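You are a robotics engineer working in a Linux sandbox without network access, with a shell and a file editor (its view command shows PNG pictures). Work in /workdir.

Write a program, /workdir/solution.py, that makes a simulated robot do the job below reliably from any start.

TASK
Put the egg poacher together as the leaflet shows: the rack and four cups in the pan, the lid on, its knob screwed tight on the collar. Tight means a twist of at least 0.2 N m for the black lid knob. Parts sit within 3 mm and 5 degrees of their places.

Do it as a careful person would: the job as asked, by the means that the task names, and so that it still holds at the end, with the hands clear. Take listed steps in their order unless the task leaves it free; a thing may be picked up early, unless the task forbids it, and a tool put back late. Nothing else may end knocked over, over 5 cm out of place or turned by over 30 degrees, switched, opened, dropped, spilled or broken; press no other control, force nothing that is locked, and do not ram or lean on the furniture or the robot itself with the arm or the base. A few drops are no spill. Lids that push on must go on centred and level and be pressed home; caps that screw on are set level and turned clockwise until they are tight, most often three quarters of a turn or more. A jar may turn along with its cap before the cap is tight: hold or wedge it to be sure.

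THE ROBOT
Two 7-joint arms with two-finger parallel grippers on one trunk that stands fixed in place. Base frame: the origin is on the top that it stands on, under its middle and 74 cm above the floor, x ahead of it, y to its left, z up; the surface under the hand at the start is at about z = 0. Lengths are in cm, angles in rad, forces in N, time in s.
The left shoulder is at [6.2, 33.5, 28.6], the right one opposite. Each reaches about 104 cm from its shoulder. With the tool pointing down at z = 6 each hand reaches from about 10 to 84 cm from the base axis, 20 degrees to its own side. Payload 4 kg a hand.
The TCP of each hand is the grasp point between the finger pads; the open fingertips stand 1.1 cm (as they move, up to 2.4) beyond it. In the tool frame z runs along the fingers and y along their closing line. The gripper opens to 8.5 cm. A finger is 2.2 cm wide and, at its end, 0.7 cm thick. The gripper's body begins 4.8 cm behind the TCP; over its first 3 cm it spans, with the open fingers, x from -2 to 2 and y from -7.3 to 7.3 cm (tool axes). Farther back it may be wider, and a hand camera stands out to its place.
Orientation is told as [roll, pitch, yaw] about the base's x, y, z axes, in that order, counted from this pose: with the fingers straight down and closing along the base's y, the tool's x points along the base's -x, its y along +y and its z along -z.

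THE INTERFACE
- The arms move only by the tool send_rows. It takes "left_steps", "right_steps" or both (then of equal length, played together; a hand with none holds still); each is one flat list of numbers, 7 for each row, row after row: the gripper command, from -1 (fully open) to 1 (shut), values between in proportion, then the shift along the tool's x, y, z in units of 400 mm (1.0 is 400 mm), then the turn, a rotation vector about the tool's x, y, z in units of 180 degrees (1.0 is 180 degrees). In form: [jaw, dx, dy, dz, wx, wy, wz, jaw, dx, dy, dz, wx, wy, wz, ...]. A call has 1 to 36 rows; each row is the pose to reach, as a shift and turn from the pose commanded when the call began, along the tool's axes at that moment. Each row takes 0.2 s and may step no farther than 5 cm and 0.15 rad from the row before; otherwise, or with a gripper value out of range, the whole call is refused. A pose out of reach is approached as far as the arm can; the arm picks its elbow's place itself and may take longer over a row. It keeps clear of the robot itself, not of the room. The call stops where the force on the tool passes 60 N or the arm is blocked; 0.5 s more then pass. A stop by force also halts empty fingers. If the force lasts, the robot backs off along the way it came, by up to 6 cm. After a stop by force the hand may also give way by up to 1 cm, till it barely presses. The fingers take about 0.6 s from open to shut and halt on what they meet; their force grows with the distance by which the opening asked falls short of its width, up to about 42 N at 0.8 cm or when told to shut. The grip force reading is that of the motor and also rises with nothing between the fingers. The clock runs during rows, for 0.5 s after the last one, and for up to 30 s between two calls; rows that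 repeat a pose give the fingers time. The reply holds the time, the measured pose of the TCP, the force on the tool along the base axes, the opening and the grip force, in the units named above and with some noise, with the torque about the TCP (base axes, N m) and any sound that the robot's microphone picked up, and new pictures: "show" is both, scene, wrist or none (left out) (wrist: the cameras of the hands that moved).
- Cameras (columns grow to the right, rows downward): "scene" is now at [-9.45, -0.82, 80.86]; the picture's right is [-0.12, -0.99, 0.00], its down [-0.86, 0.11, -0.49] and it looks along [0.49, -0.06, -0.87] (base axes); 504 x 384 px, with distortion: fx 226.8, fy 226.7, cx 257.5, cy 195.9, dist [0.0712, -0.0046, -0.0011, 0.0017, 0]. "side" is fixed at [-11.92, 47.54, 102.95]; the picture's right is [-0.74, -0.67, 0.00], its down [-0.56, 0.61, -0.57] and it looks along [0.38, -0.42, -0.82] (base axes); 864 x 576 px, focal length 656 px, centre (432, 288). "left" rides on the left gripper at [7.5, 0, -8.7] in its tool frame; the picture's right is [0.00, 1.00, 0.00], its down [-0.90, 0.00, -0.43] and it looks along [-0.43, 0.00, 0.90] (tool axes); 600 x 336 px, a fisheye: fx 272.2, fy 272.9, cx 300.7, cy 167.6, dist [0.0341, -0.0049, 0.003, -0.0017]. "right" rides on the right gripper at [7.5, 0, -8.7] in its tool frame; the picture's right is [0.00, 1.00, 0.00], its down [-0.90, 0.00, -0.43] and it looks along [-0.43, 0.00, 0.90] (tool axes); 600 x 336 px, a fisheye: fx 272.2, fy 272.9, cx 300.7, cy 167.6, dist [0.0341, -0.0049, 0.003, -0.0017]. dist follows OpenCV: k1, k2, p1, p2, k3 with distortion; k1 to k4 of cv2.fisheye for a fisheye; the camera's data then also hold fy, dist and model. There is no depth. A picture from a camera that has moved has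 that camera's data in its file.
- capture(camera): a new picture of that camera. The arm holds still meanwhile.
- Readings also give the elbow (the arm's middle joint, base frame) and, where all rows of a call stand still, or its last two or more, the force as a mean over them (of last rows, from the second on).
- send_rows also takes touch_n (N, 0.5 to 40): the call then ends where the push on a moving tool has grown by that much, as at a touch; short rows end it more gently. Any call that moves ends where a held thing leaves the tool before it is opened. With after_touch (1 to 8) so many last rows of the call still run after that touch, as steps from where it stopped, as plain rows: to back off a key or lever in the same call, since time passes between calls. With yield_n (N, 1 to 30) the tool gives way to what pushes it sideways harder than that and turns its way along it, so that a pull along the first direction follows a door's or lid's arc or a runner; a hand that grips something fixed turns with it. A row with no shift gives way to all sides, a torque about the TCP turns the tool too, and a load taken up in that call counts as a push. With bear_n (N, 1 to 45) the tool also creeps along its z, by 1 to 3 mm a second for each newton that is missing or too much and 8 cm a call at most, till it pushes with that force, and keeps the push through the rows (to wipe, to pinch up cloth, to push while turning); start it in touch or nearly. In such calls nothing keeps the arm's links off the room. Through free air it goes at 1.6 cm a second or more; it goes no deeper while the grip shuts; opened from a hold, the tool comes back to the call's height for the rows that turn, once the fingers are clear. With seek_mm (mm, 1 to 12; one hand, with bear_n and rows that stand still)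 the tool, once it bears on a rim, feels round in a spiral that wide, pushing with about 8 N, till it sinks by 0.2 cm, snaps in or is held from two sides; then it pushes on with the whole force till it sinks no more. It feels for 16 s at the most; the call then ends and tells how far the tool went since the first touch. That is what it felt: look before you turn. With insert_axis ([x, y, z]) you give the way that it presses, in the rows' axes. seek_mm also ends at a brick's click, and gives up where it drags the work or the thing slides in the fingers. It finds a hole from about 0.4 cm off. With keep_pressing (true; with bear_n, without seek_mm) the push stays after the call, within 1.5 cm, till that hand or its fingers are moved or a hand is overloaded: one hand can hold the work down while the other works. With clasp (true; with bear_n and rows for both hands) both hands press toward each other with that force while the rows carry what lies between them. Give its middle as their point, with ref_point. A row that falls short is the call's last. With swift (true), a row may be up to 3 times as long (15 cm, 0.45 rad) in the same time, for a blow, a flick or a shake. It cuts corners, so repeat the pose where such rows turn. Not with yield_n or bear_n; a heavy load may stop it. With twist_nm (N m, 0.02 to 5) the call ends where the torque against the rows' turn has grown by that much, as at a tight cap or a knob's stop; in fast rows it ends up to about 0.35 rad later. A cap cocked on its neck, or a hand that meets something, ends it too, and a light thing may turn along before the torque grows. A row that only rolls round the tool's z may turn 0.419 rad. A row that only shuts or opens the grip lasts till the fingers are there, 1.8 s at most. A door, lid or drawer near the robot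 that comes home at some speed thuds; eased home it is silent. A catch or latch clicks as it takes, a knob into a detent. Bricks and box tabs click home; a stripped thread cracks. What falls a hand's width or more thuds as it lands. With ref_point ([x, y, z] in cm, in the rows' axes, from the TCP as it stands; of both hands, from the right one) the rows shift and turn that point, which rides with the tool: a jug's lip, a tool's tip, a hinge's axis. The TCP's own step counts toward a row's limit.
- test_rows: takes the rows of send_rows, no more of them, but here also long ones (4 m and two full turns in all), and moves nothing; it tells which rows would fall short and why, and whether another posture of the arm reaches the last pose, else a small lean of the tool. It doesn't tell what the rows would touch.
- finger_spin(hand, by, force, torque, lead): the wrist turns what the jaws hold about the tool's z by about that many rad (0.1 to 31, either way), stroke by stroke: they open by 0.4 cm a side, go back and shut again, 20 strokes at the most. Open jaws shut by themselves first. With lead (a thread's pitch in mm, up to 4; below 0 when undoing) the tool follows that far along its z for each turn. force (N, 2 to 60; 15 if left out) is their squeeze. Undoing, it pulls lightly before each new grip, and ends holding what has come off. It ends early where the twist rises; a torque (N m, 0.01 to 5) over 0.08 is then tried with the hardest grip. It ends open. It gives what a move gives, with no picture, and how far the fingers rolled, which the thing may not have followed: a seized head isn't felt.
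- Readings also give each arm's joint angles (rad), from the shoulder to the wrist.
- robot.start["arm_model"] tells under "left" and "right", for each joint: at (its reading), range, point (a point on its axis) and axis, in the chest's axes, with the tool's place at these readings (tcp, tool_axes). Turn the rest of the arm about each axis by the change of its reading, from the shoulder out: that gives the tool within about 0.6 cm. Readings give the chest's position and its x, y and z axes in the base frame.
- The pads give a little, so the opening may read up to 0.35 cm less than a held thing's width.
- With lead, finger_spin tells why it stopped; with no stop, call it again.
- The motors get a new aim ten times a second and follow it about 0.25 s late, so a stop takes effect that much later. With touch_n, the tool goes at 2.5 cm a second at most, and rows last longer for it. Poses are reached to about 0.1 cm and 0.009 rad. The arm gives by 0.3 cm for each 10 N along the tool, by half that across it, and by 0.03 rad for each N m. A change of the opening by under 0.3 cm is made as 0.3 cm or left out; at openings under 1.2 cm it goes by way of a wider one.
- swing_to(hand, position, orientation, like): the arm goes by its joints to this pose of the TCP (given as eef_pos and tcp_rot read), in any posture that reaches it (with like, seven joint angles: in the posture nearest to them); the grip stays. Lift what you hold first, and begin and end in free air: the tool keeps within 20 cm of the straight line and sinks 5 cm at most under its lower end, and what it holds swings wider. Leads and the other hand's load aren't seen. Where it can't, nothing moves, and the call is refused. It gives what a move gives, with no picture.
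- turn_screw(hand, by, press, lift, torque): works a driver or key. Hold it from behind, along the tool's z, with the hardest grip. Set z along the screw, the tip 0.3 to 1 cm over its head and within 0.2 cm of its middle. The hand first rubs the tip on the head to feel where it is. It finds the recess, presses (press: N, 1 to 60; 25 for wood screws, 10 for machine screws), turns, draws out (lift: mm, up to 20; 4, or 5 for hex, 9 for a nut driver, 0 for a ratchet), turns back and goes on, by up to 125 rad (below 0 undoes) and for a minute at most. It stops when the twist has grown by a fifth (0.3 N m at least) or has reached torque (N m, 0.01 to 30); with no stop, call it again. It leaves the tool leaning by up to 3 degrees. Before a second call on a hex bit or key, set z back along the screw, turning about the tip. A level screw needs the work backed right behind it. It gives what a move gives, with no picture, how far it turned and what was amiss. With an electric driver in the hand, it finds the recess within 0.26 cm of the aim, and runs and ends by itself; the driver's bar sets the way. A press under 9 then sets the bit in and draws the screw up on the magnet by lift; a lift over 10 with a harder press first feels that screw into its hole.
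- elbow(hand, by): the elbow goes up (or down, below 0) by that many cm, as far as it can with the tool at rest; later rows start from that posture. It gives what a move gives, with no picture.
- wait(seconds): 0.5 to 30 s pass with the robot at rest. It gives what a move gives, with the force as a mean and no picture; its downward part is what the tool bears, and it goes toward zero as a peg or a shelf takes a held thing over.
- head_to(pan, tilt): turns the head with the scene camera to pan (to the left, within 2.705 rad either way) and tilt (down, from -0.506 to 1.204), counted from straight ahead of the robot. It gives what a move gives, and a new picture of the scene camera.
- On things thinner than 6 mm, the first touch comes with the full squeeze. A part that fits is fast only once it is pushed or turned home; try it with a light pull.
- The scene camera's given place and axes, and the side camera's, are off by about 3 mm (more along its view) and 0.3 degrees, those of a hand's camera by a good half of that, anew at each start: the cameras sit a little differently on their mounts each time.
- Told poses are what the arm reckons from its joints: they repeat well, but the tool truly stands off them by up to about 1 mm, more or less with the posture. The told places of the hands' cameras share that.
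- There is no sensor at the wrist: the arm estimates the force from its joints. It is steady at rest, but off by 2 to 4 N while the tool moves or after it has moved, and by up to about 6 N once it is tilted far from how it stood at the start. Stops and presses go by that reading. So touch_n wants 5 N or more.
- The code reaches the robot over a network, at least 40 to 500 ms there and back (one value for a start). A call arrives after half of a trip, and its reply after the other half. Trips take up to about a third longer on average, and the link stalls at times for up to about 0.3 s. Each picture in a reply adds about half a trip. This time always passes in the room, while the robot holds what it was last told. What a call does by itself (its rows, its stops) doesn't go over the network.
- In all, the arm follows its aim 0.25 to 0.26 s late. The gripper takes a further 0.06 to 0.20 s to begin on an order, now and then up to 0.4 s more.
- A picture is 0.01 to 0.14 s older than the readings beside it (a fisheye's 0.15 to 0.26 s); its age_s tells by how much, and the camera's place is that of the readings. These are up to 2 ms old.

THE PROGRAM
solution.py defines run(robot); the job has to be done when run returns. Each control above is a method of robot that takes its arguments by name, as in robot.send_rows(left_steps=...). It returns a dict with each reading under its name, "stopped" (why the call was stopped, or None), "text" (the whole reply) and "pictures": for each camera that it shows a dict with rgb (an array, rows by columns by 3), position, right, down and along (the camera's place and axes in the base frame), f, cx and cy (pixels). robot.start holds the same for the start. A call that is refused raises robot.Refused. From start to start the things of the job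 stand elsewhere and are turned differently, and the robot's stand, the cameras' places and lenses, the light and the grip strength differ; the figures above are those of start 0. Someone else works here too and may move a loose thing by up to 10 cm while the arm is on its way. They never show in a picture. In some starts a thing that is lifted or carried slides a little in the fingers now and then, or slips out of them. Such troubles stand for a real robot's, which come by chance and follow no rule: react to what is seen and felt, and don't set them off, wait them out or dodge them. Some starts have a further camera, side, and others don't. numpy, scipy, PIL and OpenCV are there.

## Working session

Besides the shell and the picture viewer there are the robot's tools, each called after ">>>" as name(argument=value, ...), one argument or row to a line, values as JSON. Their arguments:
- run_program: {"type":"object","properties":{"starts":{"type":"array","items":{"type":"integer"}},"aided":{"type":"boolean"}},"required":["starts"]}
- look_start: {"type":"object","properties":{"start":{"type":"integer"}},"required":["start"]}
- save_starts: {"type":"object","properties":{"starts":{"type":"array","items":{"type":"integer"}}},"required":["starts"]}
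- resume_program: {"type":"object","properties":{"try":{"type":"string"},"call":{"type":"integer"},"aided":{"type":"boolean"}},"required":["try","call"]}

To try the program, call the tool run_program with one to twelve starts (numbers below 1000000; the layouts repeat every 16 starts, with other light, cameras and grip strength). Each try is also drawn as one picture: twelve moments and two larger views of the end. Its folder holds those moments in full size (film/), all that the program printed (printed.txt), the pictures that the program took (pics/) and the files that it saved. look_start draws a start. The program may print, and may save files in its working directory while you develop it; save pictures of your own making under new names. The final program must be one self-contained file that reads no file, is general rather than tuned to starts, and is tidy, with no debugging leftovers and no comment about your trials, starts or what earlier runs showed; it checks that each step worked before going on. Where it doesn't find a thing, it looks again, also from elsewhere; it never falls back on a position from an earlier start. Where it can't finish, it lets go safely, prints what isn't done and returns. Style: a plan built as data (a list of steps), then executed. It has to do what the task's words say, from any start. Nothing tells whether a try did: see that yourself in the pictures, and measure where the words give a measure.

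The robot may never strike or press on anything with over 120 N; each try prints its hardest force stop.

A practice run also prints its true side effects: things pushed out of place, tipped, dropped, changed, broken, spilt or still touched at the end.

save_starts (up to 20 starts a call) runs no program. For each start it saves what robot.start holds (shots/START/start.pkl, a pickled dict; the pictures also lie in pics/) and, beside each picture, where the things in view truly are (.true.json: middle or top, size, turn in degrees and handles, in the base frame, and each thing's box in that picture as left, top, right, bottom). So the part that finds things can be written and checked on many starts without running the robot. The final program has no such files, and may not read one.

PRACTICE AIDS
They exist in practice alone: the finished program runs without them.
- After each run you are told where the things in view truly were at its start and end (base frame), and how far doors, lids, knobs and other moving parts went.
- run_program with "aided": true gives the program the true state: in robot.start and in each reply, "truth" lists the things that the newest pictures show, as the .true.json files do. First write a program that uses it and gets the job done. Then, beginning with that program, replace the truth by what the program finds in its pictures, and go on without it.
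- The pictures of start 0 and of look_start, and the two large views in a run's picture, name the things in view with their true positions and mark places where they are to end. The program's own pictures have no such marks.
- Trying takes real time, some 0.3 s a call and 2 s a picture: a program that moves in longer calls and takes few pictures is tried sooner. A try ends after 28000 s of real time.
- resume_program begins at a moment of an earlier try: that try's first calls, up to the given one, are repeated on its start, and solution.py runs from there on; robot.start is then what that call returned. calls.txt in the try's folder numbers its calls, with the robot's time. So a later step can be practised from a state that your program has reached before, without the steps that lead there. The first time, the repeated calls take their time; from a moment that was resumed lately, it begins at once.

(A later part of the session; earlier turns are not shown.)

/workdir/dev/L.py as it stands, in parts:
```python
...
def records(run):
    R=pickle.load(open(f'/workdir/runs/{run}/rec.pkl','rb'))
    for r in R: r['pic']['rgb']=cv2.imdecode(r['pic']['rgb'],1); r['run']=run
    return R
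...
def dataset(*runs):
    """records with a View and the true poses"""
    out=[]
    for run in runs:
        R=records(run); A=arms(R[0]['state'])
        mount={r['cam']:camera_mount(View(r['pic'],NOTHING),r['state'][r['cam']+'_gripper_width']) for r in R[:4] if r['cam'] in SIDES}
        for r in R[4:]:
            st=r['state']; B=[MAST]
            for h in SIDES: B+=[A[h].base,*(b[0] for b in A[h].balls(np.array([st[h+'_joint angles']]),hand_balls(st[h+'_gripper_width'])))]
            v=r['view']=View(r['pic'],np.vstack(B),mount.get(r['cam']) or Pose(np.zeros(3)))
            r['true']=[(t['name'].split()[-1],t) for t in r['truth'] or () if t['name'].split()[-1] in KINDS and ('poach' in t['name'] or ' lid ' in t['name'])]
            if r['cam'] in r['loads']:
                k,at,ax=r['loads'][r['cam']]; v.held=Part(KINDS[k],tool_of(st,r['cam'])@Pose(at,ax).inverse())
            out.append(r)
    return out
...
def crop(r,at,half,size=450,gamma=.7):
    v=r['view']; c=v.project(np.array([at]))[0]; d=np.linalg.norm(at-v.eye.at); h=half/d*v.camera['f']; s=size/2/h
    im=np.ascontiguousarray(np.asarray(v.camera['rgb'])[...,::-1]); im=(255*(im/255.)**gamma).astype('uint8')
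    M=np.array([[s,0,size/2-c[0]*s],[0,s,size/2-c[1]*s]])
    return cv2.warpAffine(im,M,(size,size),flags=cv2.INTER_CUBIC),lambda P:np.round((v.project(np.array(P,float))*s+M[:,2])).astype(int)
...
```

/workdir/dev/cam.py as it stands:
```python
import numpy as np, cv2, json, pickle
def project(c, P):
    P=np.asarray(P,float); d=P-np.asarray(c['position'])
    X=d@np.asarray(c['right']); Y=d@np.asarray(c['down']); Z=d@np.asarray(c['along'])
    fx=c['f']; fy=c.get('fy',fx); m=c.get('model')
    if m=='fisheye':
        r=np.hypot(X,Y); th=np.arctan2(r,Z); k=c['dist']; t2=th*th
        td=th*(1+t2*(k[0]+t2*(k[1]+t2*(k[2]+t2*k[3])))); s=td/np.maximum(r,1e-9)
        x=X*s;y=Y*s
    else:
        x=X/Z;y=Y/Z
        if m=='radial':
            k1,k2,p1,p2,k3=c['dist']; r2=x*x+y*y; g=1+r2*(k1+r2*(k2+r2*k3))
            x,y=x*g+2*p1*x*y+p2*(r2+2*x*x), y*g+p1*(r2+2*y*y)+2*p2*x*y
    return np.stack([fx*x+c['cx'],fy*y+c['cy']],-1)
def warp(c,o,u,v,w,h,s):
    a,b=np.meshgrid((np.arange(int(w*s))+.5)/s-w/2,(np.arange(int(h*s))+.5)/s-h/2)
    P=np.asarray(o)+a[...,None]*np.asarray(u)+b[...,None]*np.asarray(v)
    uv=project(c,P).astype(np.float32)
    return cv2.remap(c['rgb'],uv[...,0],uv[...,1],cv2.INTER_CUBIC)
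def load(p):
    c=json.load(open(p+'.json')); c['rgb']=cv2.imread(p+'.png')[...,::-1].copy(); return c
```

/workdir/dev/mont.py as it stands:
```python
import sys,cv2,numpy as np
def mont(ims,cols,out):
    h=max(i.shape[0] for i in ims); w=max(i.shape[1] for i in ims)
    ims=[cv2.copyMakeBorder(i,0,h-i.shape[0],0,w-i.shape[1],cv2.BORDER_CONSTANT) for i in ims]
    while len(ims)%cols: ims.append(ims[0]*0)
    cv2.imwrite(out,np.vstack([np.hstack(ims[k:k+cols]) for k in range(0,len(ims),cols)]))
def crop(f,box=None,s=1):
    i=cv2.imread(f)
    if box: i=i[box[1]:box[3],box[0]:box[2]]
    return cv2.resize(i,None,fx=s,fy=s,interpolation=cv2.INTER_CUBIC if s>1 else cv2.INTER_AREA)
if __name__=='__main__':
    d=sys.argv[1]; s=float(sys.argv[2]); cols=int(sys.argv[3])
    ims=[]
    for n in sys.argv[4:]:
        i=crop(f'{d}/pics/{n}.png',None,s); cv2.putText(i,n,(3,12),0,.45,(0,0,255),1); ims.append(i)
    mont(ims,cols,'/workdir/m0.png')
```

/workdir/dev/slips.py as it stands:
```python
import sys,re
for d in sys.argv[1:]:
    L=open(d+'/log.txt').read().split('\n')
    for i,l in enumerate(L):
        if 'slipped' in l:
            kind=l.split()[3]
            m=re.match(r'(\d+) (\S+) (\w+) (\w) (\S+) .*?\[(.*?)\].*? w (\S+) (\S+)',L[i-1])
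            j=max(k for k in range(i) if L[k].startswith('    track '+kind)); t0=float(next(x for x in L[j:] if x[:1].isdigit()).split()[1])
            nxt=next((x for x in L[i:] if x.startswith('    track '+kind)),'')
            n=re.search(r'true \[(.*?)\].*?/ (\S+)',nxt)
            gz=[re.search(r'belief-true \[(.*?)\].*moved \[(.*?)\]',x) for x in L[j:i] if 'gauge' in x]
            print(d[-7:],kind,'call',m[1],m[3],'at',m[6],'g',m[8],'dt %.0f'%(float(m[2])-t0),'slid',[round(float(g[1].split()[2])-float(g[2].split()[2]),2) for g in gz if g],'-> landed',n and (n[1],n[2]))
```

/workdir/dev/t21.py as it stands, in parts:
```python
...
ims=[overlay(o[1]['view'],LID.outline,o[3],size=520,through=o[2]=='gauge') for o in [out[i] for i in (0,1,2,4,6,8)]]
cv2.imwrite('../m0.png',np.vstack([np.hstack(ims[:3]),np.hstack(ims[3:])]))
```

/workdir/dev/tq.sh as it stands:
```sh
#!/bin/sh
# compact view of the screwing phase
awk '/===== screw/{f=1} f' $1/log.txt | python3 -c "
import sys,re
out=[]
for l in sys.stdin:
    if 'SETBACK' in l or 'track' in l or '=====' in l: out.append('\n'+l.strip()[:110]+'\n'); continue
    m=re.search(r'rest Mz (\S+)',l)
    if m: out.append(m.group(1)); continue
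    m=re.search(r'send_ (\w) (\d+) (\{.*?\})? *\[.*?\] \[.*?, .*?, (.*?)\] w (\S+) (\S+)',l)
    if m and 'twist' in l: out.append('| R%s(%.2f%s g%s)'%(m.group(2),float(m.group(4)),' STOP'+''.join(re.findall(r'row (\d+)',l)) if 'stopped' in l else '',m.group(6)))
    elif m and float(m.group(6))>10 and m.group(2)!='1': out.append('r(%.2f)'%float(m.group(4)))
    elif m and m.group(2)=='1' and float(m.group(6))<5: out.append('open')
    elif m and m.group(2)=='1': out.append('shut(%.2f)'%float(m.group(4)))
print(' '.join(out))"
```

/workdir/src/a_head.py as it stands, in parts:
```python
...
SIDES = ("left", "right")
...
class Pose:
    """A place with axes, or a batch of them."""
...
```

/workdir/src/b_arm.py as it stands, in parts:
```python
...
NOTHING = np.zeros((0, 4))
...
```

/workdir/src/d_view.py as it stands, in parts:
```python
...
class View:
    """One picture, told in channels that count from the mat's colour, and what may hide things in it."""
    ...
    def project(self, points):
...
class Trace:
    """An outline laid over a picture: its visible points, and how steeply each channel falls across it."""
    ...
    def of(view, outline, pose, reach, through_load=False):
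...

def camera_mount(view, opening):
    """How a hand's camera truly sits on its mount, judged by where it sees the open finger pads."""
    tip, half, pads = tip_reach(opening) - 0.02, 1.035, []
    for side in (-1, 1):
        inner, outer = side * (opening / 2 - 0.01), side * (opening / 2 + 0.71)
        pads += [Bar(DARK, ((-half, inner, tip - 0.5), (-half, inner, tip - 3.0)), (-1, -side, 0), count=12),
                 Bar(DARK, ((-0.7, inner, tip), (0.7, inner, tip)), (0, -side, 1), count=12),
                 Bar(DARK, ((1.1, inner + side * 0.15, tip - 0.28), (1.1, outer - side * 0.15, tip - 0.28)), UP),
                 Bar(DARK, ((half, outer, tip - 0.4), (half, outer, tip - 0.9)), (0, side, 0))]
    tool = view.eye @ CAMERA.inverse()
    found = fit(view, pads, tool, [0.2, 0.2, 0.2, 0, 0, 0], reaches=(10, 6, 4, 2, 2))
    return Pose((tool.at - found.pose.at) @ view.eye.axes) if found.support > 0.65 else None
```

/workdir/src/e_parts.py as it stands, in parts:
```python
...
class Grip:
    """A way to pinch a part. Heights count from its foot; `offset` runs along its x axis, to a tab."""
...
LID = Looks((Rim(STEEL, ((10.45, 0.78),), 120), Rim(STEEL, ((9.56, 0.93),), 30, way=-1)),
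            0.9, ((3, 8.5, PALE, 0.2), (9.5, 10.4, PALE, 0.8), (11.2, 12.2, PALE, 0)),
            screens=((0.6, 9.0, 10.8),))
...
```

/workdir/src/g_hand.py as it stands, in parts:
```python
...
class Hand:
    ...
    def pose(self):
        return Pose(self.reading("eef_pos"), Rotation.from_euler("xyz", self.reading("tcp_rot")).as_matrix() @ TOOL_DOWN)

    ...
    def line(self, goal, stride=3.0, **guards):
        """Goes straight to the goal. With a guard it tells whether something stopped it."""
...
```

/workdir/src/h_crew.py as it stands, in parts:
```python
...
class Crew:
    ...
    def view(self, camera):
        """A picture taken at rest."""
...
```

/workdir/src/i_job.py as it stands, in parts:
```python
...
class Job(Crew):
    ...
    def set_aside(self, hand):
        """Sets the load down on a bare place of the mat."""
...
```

```bash
cd /workdir/dev && cat > t24.py <<'EOF'
from L import *
import L
src=open('/workdir/src/d_view.py').read()
body=src[src.index('def camera_mount'):].replace('return Pose((tool.at - found.pose.at) @ view.eye.axes) if found.support > 0.65 else None','return (tool.at - found.pose.at) @ view.eye.axes, found, pads').replace('camera_mount','cm')
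exec(body,L.__dict__)
ims=[]
for run in sorted(glob.glob('/workdir/runs/01[45]_*')):
    R=records(run.split('/')[-1]); line=run[-7:]
    for cam in SIDES:
        rs=[r for r in R[:14] if r['cam']==cam and r['state'][cam+'_gripper_width']>8.3][:4]
        line+=' | '+cam[0]
        for k,r in enumerate(rs[:3]):
            v=View(r['pic'],NOTHING); m,f,pads=L.cm(v,r['state'][cam+'_gripper_width']); line+=f' {m} {f.support:.2f}'
            if run.endswith('57') and k==1:
                im=np.ascontiguousarray(np.asarray(v.camera['rgb'])[...,::-1]); im=cv2.resize((255*(im/255.)**.7).astype('uint8'),None,fx=2.5,fy=2.5,interpolation=cv2.INTER_CUBIC)
                t=Trace.of(v,pads,f.pose,2)
                for p in v.project(t.points): cv2.circle(im,tuple(((p+.5)*2.5).astype(int).tolist()),1,(0,255,0),-1)
                ims.append(im[330:])
    print(line.replace('  ',' '))
cv2.imwrite('../m0.png',np.vstack(ims))
EOF
python3 t24.py
```

```text
_start1 | l [0.02 0.12 0.27] 1.00 [0.02 0.12 0.26] 1.00 [0.02 0.12 0.27] 0.89 | r [ 0.06 0.15 -0.24] 0.90 [ 0.06 0.15 -0.24] 0.92 [ 0.06 0.16 -0.26] 0.67
start12 | l [ 0.01 0.05 -0.53] 1.00 [ 0.01 0.05 -0.54] 1.00 [ 0.  0.04 -0.55] 0.67 | r [-0.15 0.  -0.46] 0.93 [-0.15 0.  -0.46] 0.96 [-0.14 -0.  -0.46] 0.67
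_start2 | l [0.06 0.01 0.26] 0.85 [0.06 0.01 0.26] 0.88 [0.05 0.  0.25] 0.62 | r [ 0.02 -0.15 -0.08] 1.00 [ 0.02 -0.15 -0.08] 1.00 [-0.04 -0.19 -0.29] 0.44
_start3 | l [0.13 0.  0.18] 0.99 [0.13 0.  0.18] 0.99 [0.13 0.01 0.17] 0.83 | r [ 0.13 0.05 -0.09] 1.00 [ 0.13 0.05 -0.1 ] 1.00 [ 0.13 0.04 -0.12] 0.67
_start4 | l [0.05 0.05 0.04] 1.00 [0.05 0.05 0.04] 0.99 [0.04 0.03 0.02] 0.69 | r [ 0.1 -0.15 0.01] 0.96 [ 0.1 -0.15 0.01] 0.97 [ 0.1 -0.15 0.01] 0.67
_start5 | l [ 0.18 -0.  0. ] 1.00 [ 0.18 -0.  -0. ] 1.00 [ 0.17 -0.01 -0.01] 0.67 | r [-0.2 0. -0.3] 0.99 [-0.2 0. -0.3] 0.99 [-0.2 -0.  -0.31] 0.67
start56 | l [0.08 0.09 0.38] 1.00 [0.08 0.09 0.38] 1.00 [0.07 0.08 0.38] 0.68 | r [ 0.02 0.07 -0.13] 0.93 [ 0.02 0.07 -0.13] 0.93 [ 0.02 0.07 -0.16] 0.57
start57 | l [0.05 0.03 0.4 ] 0.96 [0.05 0.03 0.4 ] 0.97 [0.05 0.02 0.4 ] 0.82 | r [-0.05 0.04 -0.42] 0.75 [-0.05 0.04 -0.42] 0.78 [0.14 0.14 0.13] 0.65
start58 | l [ 0.06 -0.08 0.14] 0.96 [ 0.06 -0.09 0.14] 0.96 [ 0.05 -0.09 0.13] 0.64 | r [ 0.13 -0.2  0.01] 0.96 [ 0.13 -0.2  0.01] 0.96 [ 0.13 -0.21 -0.01] 0.62
start59 | l [-0.01 -0.03 0.15] 1.00 [-0.01 -0.03 0.14] 1.00 [-0.02 -0.02 0.13] 0.65 | r [-0.09 -0.26 -0.03] 0.93 [-0.09 -0.26 -0.03] 0.93 [-0.16 -0.32 -0.24] 0.47
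start61 | l [-0.2 -0.18 0.27] 0.99 [-0.2 -0.18 0.27] 0.99 [-0.2 -0.19 0.26] 0.69 | r [-0.03 -0.02 -0.11] 0.93 [-0.03 -0.02 -0.11] 0.93 [-0.03 -0.02 -0.13] 0.56
start62 | l [-0.13 0.02 -0.23] 0.99 [-0.14 0.02 -0.23] 0.99 [-0.14 0.03 -0.2 ] 0.83 | r [-0.08 0.18 -0.43] 0.97 [-0.08 0.19 -0.44] 0.99 [-0.08 0.18 -0.45] 0.50
start63 | l [-0.04 0.03 0.07] 0.94 [-0.04 0.03 0.07] 0.93 [-0.04 0.04 0.06] 0.69 | r [-0.08 0.  -0.16] 0.93 [-0.08 0.  -0.16] 0.94 [-0.09 -0.01 -0.16] 0.65
start64 | l [0.05 0.2 0.27] 0.99 [0.05 0.2 0.27] 1.00 [0.05 0.21 0.27] 0.81 | r [ 0.02 -0.2 -0.18] 0.85 [ 0.02 -0.2 -0.18] 0.86 [ 0.02 -0.21 -0.19] 0.65
start66 | l [-0.11 0.22 0.08] 1.00 [-0.11 0.22 0.08] 0.99 [-0.11 0.22 0.07] 0.67 | r [-0.04 -0.07 -0.01] 0.93 [-0.03 -0.06 -0.01] 0.93 [-0.04 -0.06 -0.06] 0.57
start69 | l [ 0.05 -0.02 -0.26] 1.00 [ 0.05 -0.02 -0.26] 1.00 [ 0.05 -0.02 -0.26] 0.65 | r [ 0.09 -0.15 -0.04] 0.93 [ 0.09 -0.14 -0.05] 0.93 [ 0.09 -0.16 -0.06] 0.67
start70 | l [ 0.  -0.01 -0.01] 1.00 [ 0.  -0.01 -0. ] 0.99 [-0.01 -0.02 -0.04] 0.68 | r [-0.07 0.  -0.15] 1.00 [-0.07 0.01 -0.15] 1.00 [-0.08 0.01 -0.18] 0.62
start71 | l [-0.04 -0.15 -0.11] 0.94 [-0.04 -0.14 -0.11] 0.96 [-0.04 -0.15 -0.11] 0.68 | r [0.05 0.07 0.05] 0.85 [0.06 0.06 0.05] 0.85 [0.05 0.07 0.05] 0.64
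```

View /workdir/m0.png

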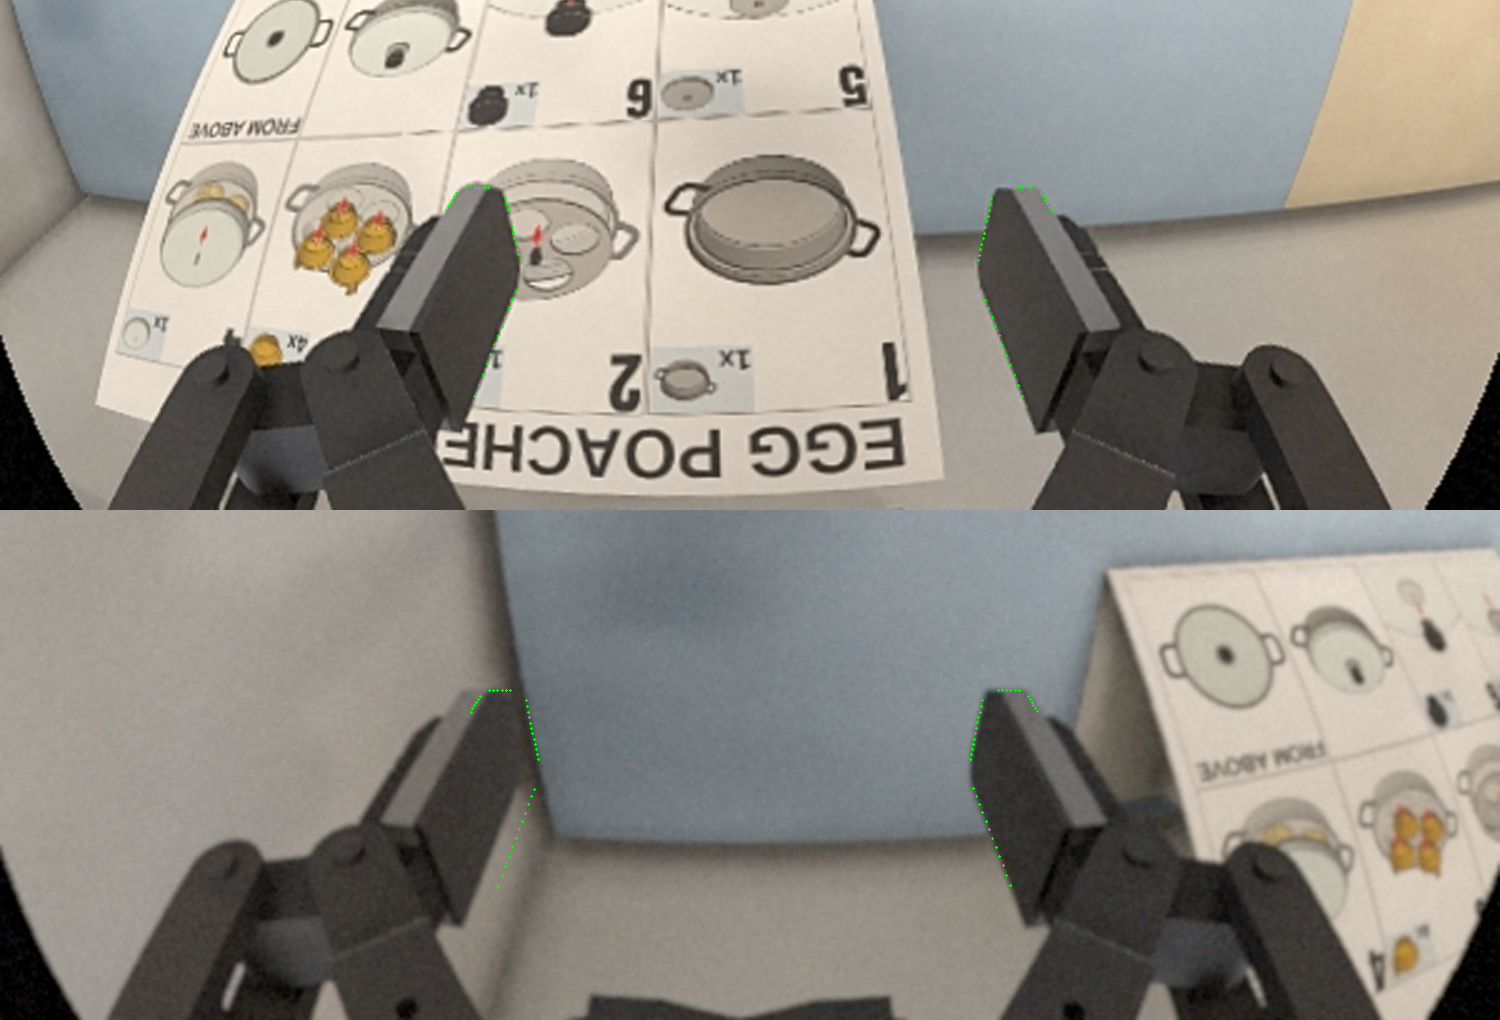

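```bash
cd /workdir/dev && cat > t25.py <<'EOF'
from L import *
ims=[]
for run,n0 in (('015_start63',161),('015_start56',109)):
    D=dataset(run); row=[]
    for r in D:
        if r['n']>n0 and r['cam'] in SIDES:
            for k,t in r['true']:
                if k=='cup' and t['tilt']>15 and len(row)<4 and np.linalg.norm(r['view'].eye.at-t['centre'])<40:
                    im,_=crop(r,np.array(t['centre']),8,380,1); row.append(im); print(run,r['n'],t['centre'],t['tilt'],t['yaw'],t['size'],t['foot_top_z'])
    ims.append(np.hstack(row+[row[0]*0]*(4-len(row))))
cv2.imwrite('../m0.png',np.vstack(ims))
EOF
python3 t25.py; grep -vE "^[0-9]+ " ../runs/015_start56/log.txt | cut -c1-170 | awk '/cup 2/{f=1} /cup 4/{f=0} f' | grep -vE "track pan"
```

```text
015_start63 168 [20.9, 25.5, 1.5] 165 17.0 [7.0, 7.0, 4.6] [-1.6, 4.6]
015_start63 173 [20.9, 25.5, 1.5] 165 17.0 [7.0, 7.0, 4.6] [-1.6, 4.6]
015_start63 184 [20.9, 25.5, 1.5] 165 18.0 [7.0, 7.0, 4.6] [-1.6, 4.6]
015_start63 200 [20.9, 25.5, 1.5] 165 18.0 [7.0, 7.0, 4.6] [-1.6, 4.6]
015_start56 113 [31.7, 3.7, 5.5] 29 -136.0 [7.0, 7.0, 4.6] [1.1, 9.9]
015_start56 116 [31.7, 3.7, 5.5] 29 -136.0 [7.0, 7.0, 4.6] [1.1, 9.9]
015_start56 120 [31.7, 3.7, 5.5] 29 -136.0 [7.0, 7.0, 4.6] [1.1, 9.9]
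015_start56 135 [31.7, 3.7, 5.5] 29 -136.0 [7.0, 7.0, 4.6] [1.1, 9.9]
===== set cup 2 into the rack 157.4
    track cup true [22.7 22.4  0. ] belief-true [-0.    0.11  0.  ] yaw -3.0 tilt 0.0 / 0 moved [-0.12  0.05  0.  ] fits (1.00 0.93 0.02)
    track cup true [22.7 22.4  0. ] belief-true [-0.01  0.06  0.  ] yaw -3.0 tilt 0.0 / 0 moved [-0.01 -0.05  0.  ] fits (0.87 0.94 0.01)
    gauge cup true [22.8 22.3  2. ] belief-true [0.04 0.04 0.05] yaw 0.0 tilt 0.0 / 0 moved [ 0.14 -0.14  0.  ] fits (0.68 1.00 0.01)
!!!!! SETBACK the cup slipped out of the fingers
    discover_on_top [] lacking []
!!!!! SETBACK the cup is not where it was
    track cup true [31.7  3.7  3.2] belief-true [ 0.21 -2.44 -3.2 ] yaw -0.8 tilt 0.0 / 29 moved [0. 0. 0.] fits (1.00 0.05 0.23)
    discover_on_top [] lacking ['cup']
    discover [] lacking ['cup']
    discover [] lacking ['cup']
    discover [] lacking ['cup']
    discover [] lacking ['cup']
    discover [] lacking ['cup']
    discover [] lacking ['cup']
!!!!! SETBACK no arm can get there
    track cup true [ 14.1 -10.5   0. ] belief-true [0.02 0.11 0.  ] yaw 1.2 tilt 0.0 / 0 moved [-0.2 -0.2  0. ] fits (1.00 0.92 0.02)
    track cup true [ 14.1 -10.5   0. ] belief-true [0.03 0.05 0.  ] yaw 1.2 tilt 0.0 / 0 moved [ 0.01 -0.06  0.  ] fits (0.87 0.96 0.02)
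    gauge cup true [ 14.2 -10.4   2. ] belief-true [ 0.06 -0.04  0.01] yaw 0.2 tilt 0.0 / 0 moved [ 0.15 -0.06  0.  ] fits (0.67 1.00 0.02)
!!!!! SETBACK the cup slipped out of the fingers
    discover_on_top [('cup', [31.5, 3.7, 3.3])] lacking []
    track cup true [ 17.9 -10.4   0. ] belief-true [0.06 0.03 0.  ] yaw -9.8 tilt 0.0 / 0 moved [-4.28 -2.1   0.  ] fits (0.72 1.00 0.03)
    track cup true [ 17.9 -10.4   0. ] belief-true [0.05 0.   0.  ] yaw -9.8 tilt 0.0 / 0 moved [-0.01 -0.02  0.  ] fits (0.87 0.98 0.01)
    gauge cup true [ 18.1 -10.    2. ] belief-true [0.04 0.05 0.03] yaw 0.2 tilt 0.1 / 0 moved [0.19 0.47 0.  ] fits (0.70 1.00 0.01)
    gauge cup true [39.4  3.6  7.6] belief-true [0.01 0.03 0.06] yaw 0.2 tilt 0.8 / 1 moved [ 0.08 -0.11 -0.37] fits (0.72 0.95 0.09)
    confirm cup true [39.5  3.6  2.1] belief-true [-0.02  0.06 -0.  ] yaw 0.4 tilt 0.0 / 0 moved [-0.03 -0.01 -0.03] fits (1.00 1.00 0.02)
===== set cup 3 into the rack 372.4
!!!!! SETBACK the cup is not where it was
    track cup true [31.7  3.7  3.2] belief-true [-0.2   0.03  0.1 ] yaw 44.3 tilt 7.2 / 29 moved [0. 0. 0.] fits (1.00 0.40 0.06)
    discover_on_top [('cup', [31.6, 3.5, 2.1])] lacking []
!!!!! SETBACK the cup is not where it was
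    track cup true [31.7  3.7  3.2] belief-true [-0.11 -0.2  -1.1 ] yaw -0.2 tilt 0.0 / 29 moved [0. 0. 0.] fits (1.00 0.46 0.06)
    discover_on_top [] lacking ['cup']
    discover [] lacking ['cup']
    discover [] lacking ['cup']
    discover [] lacking ['cup']
    discover [] lacking ['cup']
    discover [] lacking ['cup']
    discover [] lacking ['cup']
!!!!! SETBACK no arm can get there
    track cup true [13.3  7.   0. ] belief-true [0.07 0.16 0.  ] yaw -5.3 tilt 0.0 / 0 moved [-0.17 -0.02  0.  ] fits (1.00 0.92 0.02)
    track cup true [13.3  7.   0. ] belief-true [0.07 0.15 0.  ] yaw -5.3 tilt 0.0 / 0 moved [ 0.01 -0.    0.  ] fits (0.87 0.96 0.01)
    gauge cup true [13.3  7.4  2. ] belief-true [0.08 0.08 0.04] yaw -0.3 tilt 0.0 / 0 moved [-0.01  0.28 -0.  ] fits (0.64 1.00 0.01)
    gauge cup true [32.1  3.6  8.1] belief-true [ 0.01  0.1  -0.04] yaw -0.4 tilt 0.1 / 0 moved [ 0.18 -0.    0.  ] fits (0.66 0.93 0.02)
!!!!! SETBACK the cup came to rest +2.2 cm off its seat's height
    discover_on_top [('cup', [31.9, 3.8, 2.1])] lacking []
    track cup true [39.2 26.9  0. ] belief-true [-0.01  0.14  0.  ] yaw 28.1 tilt 0.0 / 0 moved [ 0.11 -0.    0.  ] fits (1.00 1.00 0.02)
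    track cup true [39.2 26.9  0. ] belief-true [0.03 0.18 0.  ] yaw 28.1 tilt 0.0 / 0 moved [0.04 0.04 0.  ] fits (1.00 0.93 0.01)
    gauge cup true [39.1 27.   2. ] belief-true [-0.14  0.04 -0.18] yaw 28.1 tilt 1.7 / 0 moved [-0.25 -0.03 -0.21] fits (0.78 0.91 0.05)
    track cup true [39.2 27.   0. ] belief-true [-0.02  0.16  0.  ] yaw 1.9 tilt 0.0 / 0 moved [0.09 0.03 0.  ] fits (1.00 1.00 0.02)
    track cup true [39.2 27.   0. ] belief-true [0.01 0.16 0.  ] yaw 1.9 tilt 0.0 / 0 moved [0.03 0.   0.  ] fits (1.00 0.93 0.01)
    gauge cup true [39.1 27.1  2. ] belief-true [-0.09  0.04 -0.23] yaw 1.8 tilt 1.7 / 0 moved [-0.21 -0.01 -0.25] fits (0.78 0.89 0.06)
!!!!! SETBACK no hand can bring the cup to its seat
    discover_on_top [] lacking []
    track cup true [39.1 26.9  0. ] belief-true [-0.07  0.15  0.  ] yaw 5.4 tilt 0.0 / 0 moved [-0.06  0.03  0.  ] fits (1.00 1.00 0.02)
    track cup true [39.1 26.9  0. ] belief-true [-0.03  0.17  0.  ] yaw 5.4 tilt 0.0 / 0 moved [0.04 0.02 0.  ] fits (0.87 0.98 0.02)
    gauge cup true [39.1 27.1  2. ] belief-true [-0.08  0.17  0.04] yaw 0.4 tilt 0.0 / 1 moved [-0.03  0.28 -0.  ] fits (0.69 1.00 0.02)
    gauge cup true [32.1 -3.8  8.1] belief-true [-0.1   0.1   0.02] yaw 0.4 tilt 0.2 / 1 moved [0.16 0.   0.  ] fits (0.69 0.74 0.02)
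    confirm cup true [31.9 -3.7  2.1] belief-true [-0.05  0.03 -0.  ] yaw -0.1 tilt 0.0 / 0 moved [-0.04 -0.06 -0.08] fits (0.93 1.00 0.02)
```

View /workdir/m0.png

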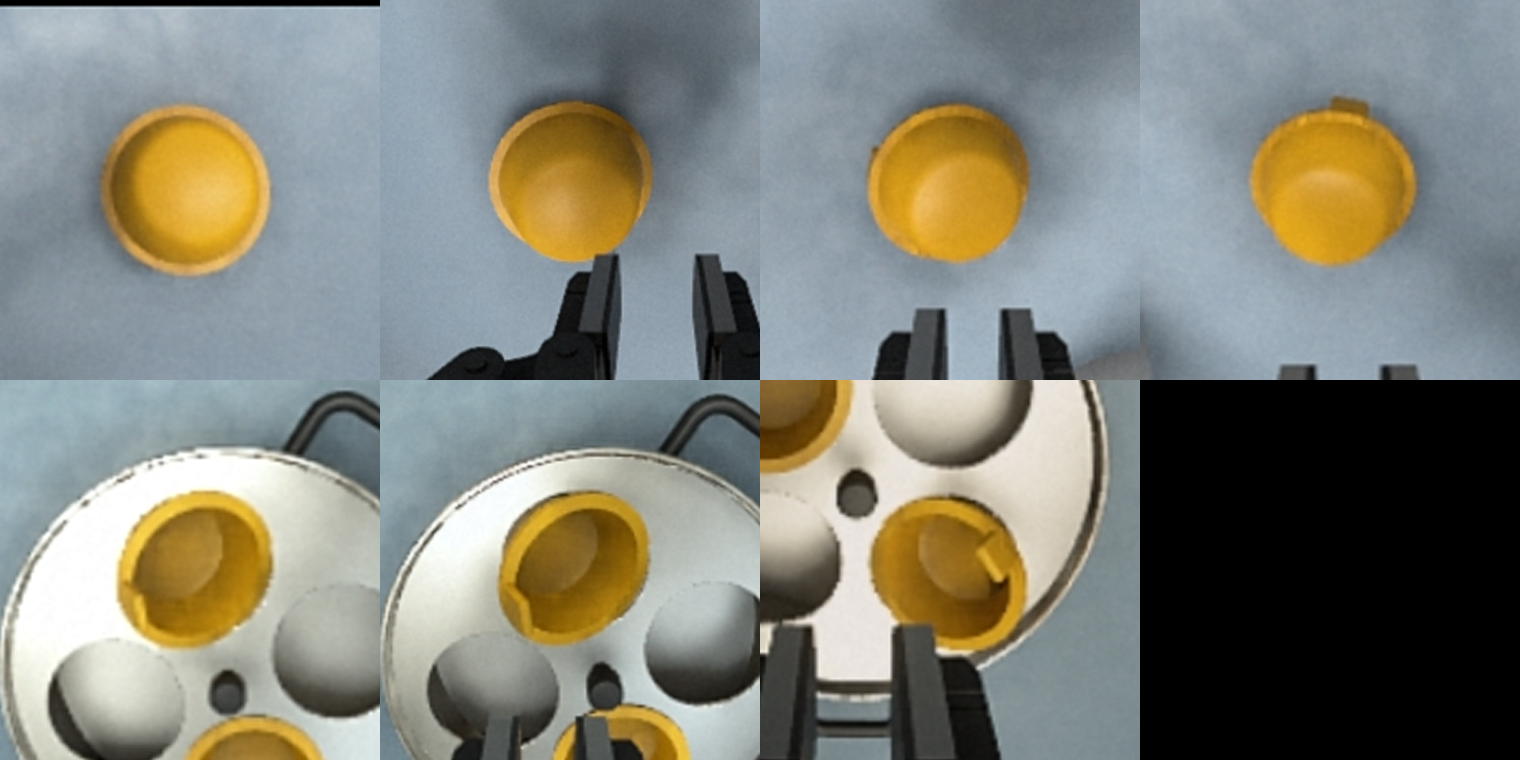

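```bash
cd /workdir/runs
for s in 70 58; do ../dev/tq.sh 015_start$s | sed 's/.*\(| R23([-0-9.]* STOP.*\)/&/' | python3 -c "
import sys,re
t=sys.stdin.read(); i=t.index('STOP'); print(t[i-60:][:1500])"; done; for s in 56 59 61 62 64 66 69 71; do ../dev/tq.sh 015_start$s | python3 -c "
import sys,re
t=sys.stdin.read(); print($s,t.count('| R23'),re.findall(r'STOP\d+',t),re.findall(r'r\(\S+\) (\S+)',t))"; done; ls 015_start70; tail -3 015_start70/printed.txt
```

```text
.03 | R23(2.75 g22.5) open 0.0 shut(-0.13) -0.1 | R23(-1.57 STOP11 g23.4) open 0.01 shut(-0.13) 0.0 | R23(-0.23 STOP2 g23.2) r(-0.26) 0.24 r(-0.29) 0.18 r(-0.34) 0.19 r(-0.38) 0.16 open -0.02 open shut(-0.13) 0.15 | R23(2.76 g22.8) open 0.12 shut(-0.14) 0.18 | R23(-0.62 STOP5 g22.9) open -0.01 shut(-0.14) 0.06 | R23(-0.28 STOP3 g22.6) r(-0.31) 0.31 r(-0.35) 0.14 r(-0.39) 0.23 r(-0.43) 0.32 open 0.04 open shut(-0.13) -0.03 | R23(-1.47 STOP10 g22.8) r(-1.49) 0.34 r(-1.53) 0.34 r(-1.57) 0.2 r(-1.61) 0.32 open 0.04 shut(-0.14) 0.12 | R23(-0.61 STOP5 g22.9) r(-0.63) 0.31 r(-0.67) 0.37 r(-0.71) 0.28 r(-0.75) 0.07 open -0.03 
!!!!! SETBACK the knob did not get tight
 open -0.02 
track lid true [36.2   4.2   4.95] belief-true [-0.08  0.01 -0.05] yaw 0.0 tilt 0.0 / 0 moved [ 0.71 -0.22 -0.
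 open -0.06 open 0.02 
track lid true [36.3   4.2   4.85] belief-true [-0.06  0.09  0.05] yaw 0.0 tilt 0.0 / 0 moved [0.12 0.08 0.  ]
 shut(-2.49) 0.02 | R23(2.88 STOP8 g22.3) open -0.04 shut(-2.49) -0.06 | R23(-2.63 STOP3 g23.4) r(-2.66) 0.33 r(-2.70) 0.27 r(-2.74) 0.21 r(-2.78) 0.26 open -0.09 
===== let go and take the hands away 734.8
 open

18 | R23(2.22 g38.6) open 0.0 shut(-0.65) -0.02 | R23(-2.33 STOP12 g38.7) open -0.15 shut(-0.66) 0.01 | R23(-1.52 STOP7 g38.9) r(-1.54) 0.32 r(-1.58) 0.56 r(-1.62) 0.49 r(-1.66) 0.45 open 0.04 
===== let go and take the hands away 582.8
 open

56 9 ['STOP12', 'STOP3'] ['0.56', '0.48', '0.59', '0.14']
59 9 ['STOP12', 'STOP2'] ['0.21', '0.45', '0.12', '0.46']
61 10 ['STOP11', 'STOP3', 'STOP2'] ['0.15', '0.1', '0.13', '0.13', '0.31', '0.2', '0.29', '0.23']
62 9 ['STOP11', 'STOP3'] ['0.47', '0.41', '0.32', '0.44']
64 9 ['STOP12', 'STOP2'] ['0.3', '0.22', '0.28', '0.31']
66 10 ['STOP3', 'STOP2'] ['0.24', '0.3', '0.31', '0.26']
69 9 ['STOP12', 'STOP2'] ['0.53', '0.17', '0.37', '0.57']
71 9 ['STOP11', 'STOP3'] ['0.18', '0.34', '0.29', '0.14']
calls.txt
film
film.png
log.txt
pics
printed.txt
rec.pkl
solution.py
screw the knob tight: the knob did not get tight
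The egg poacher is put together.
real s 2034 sim 702.8
```

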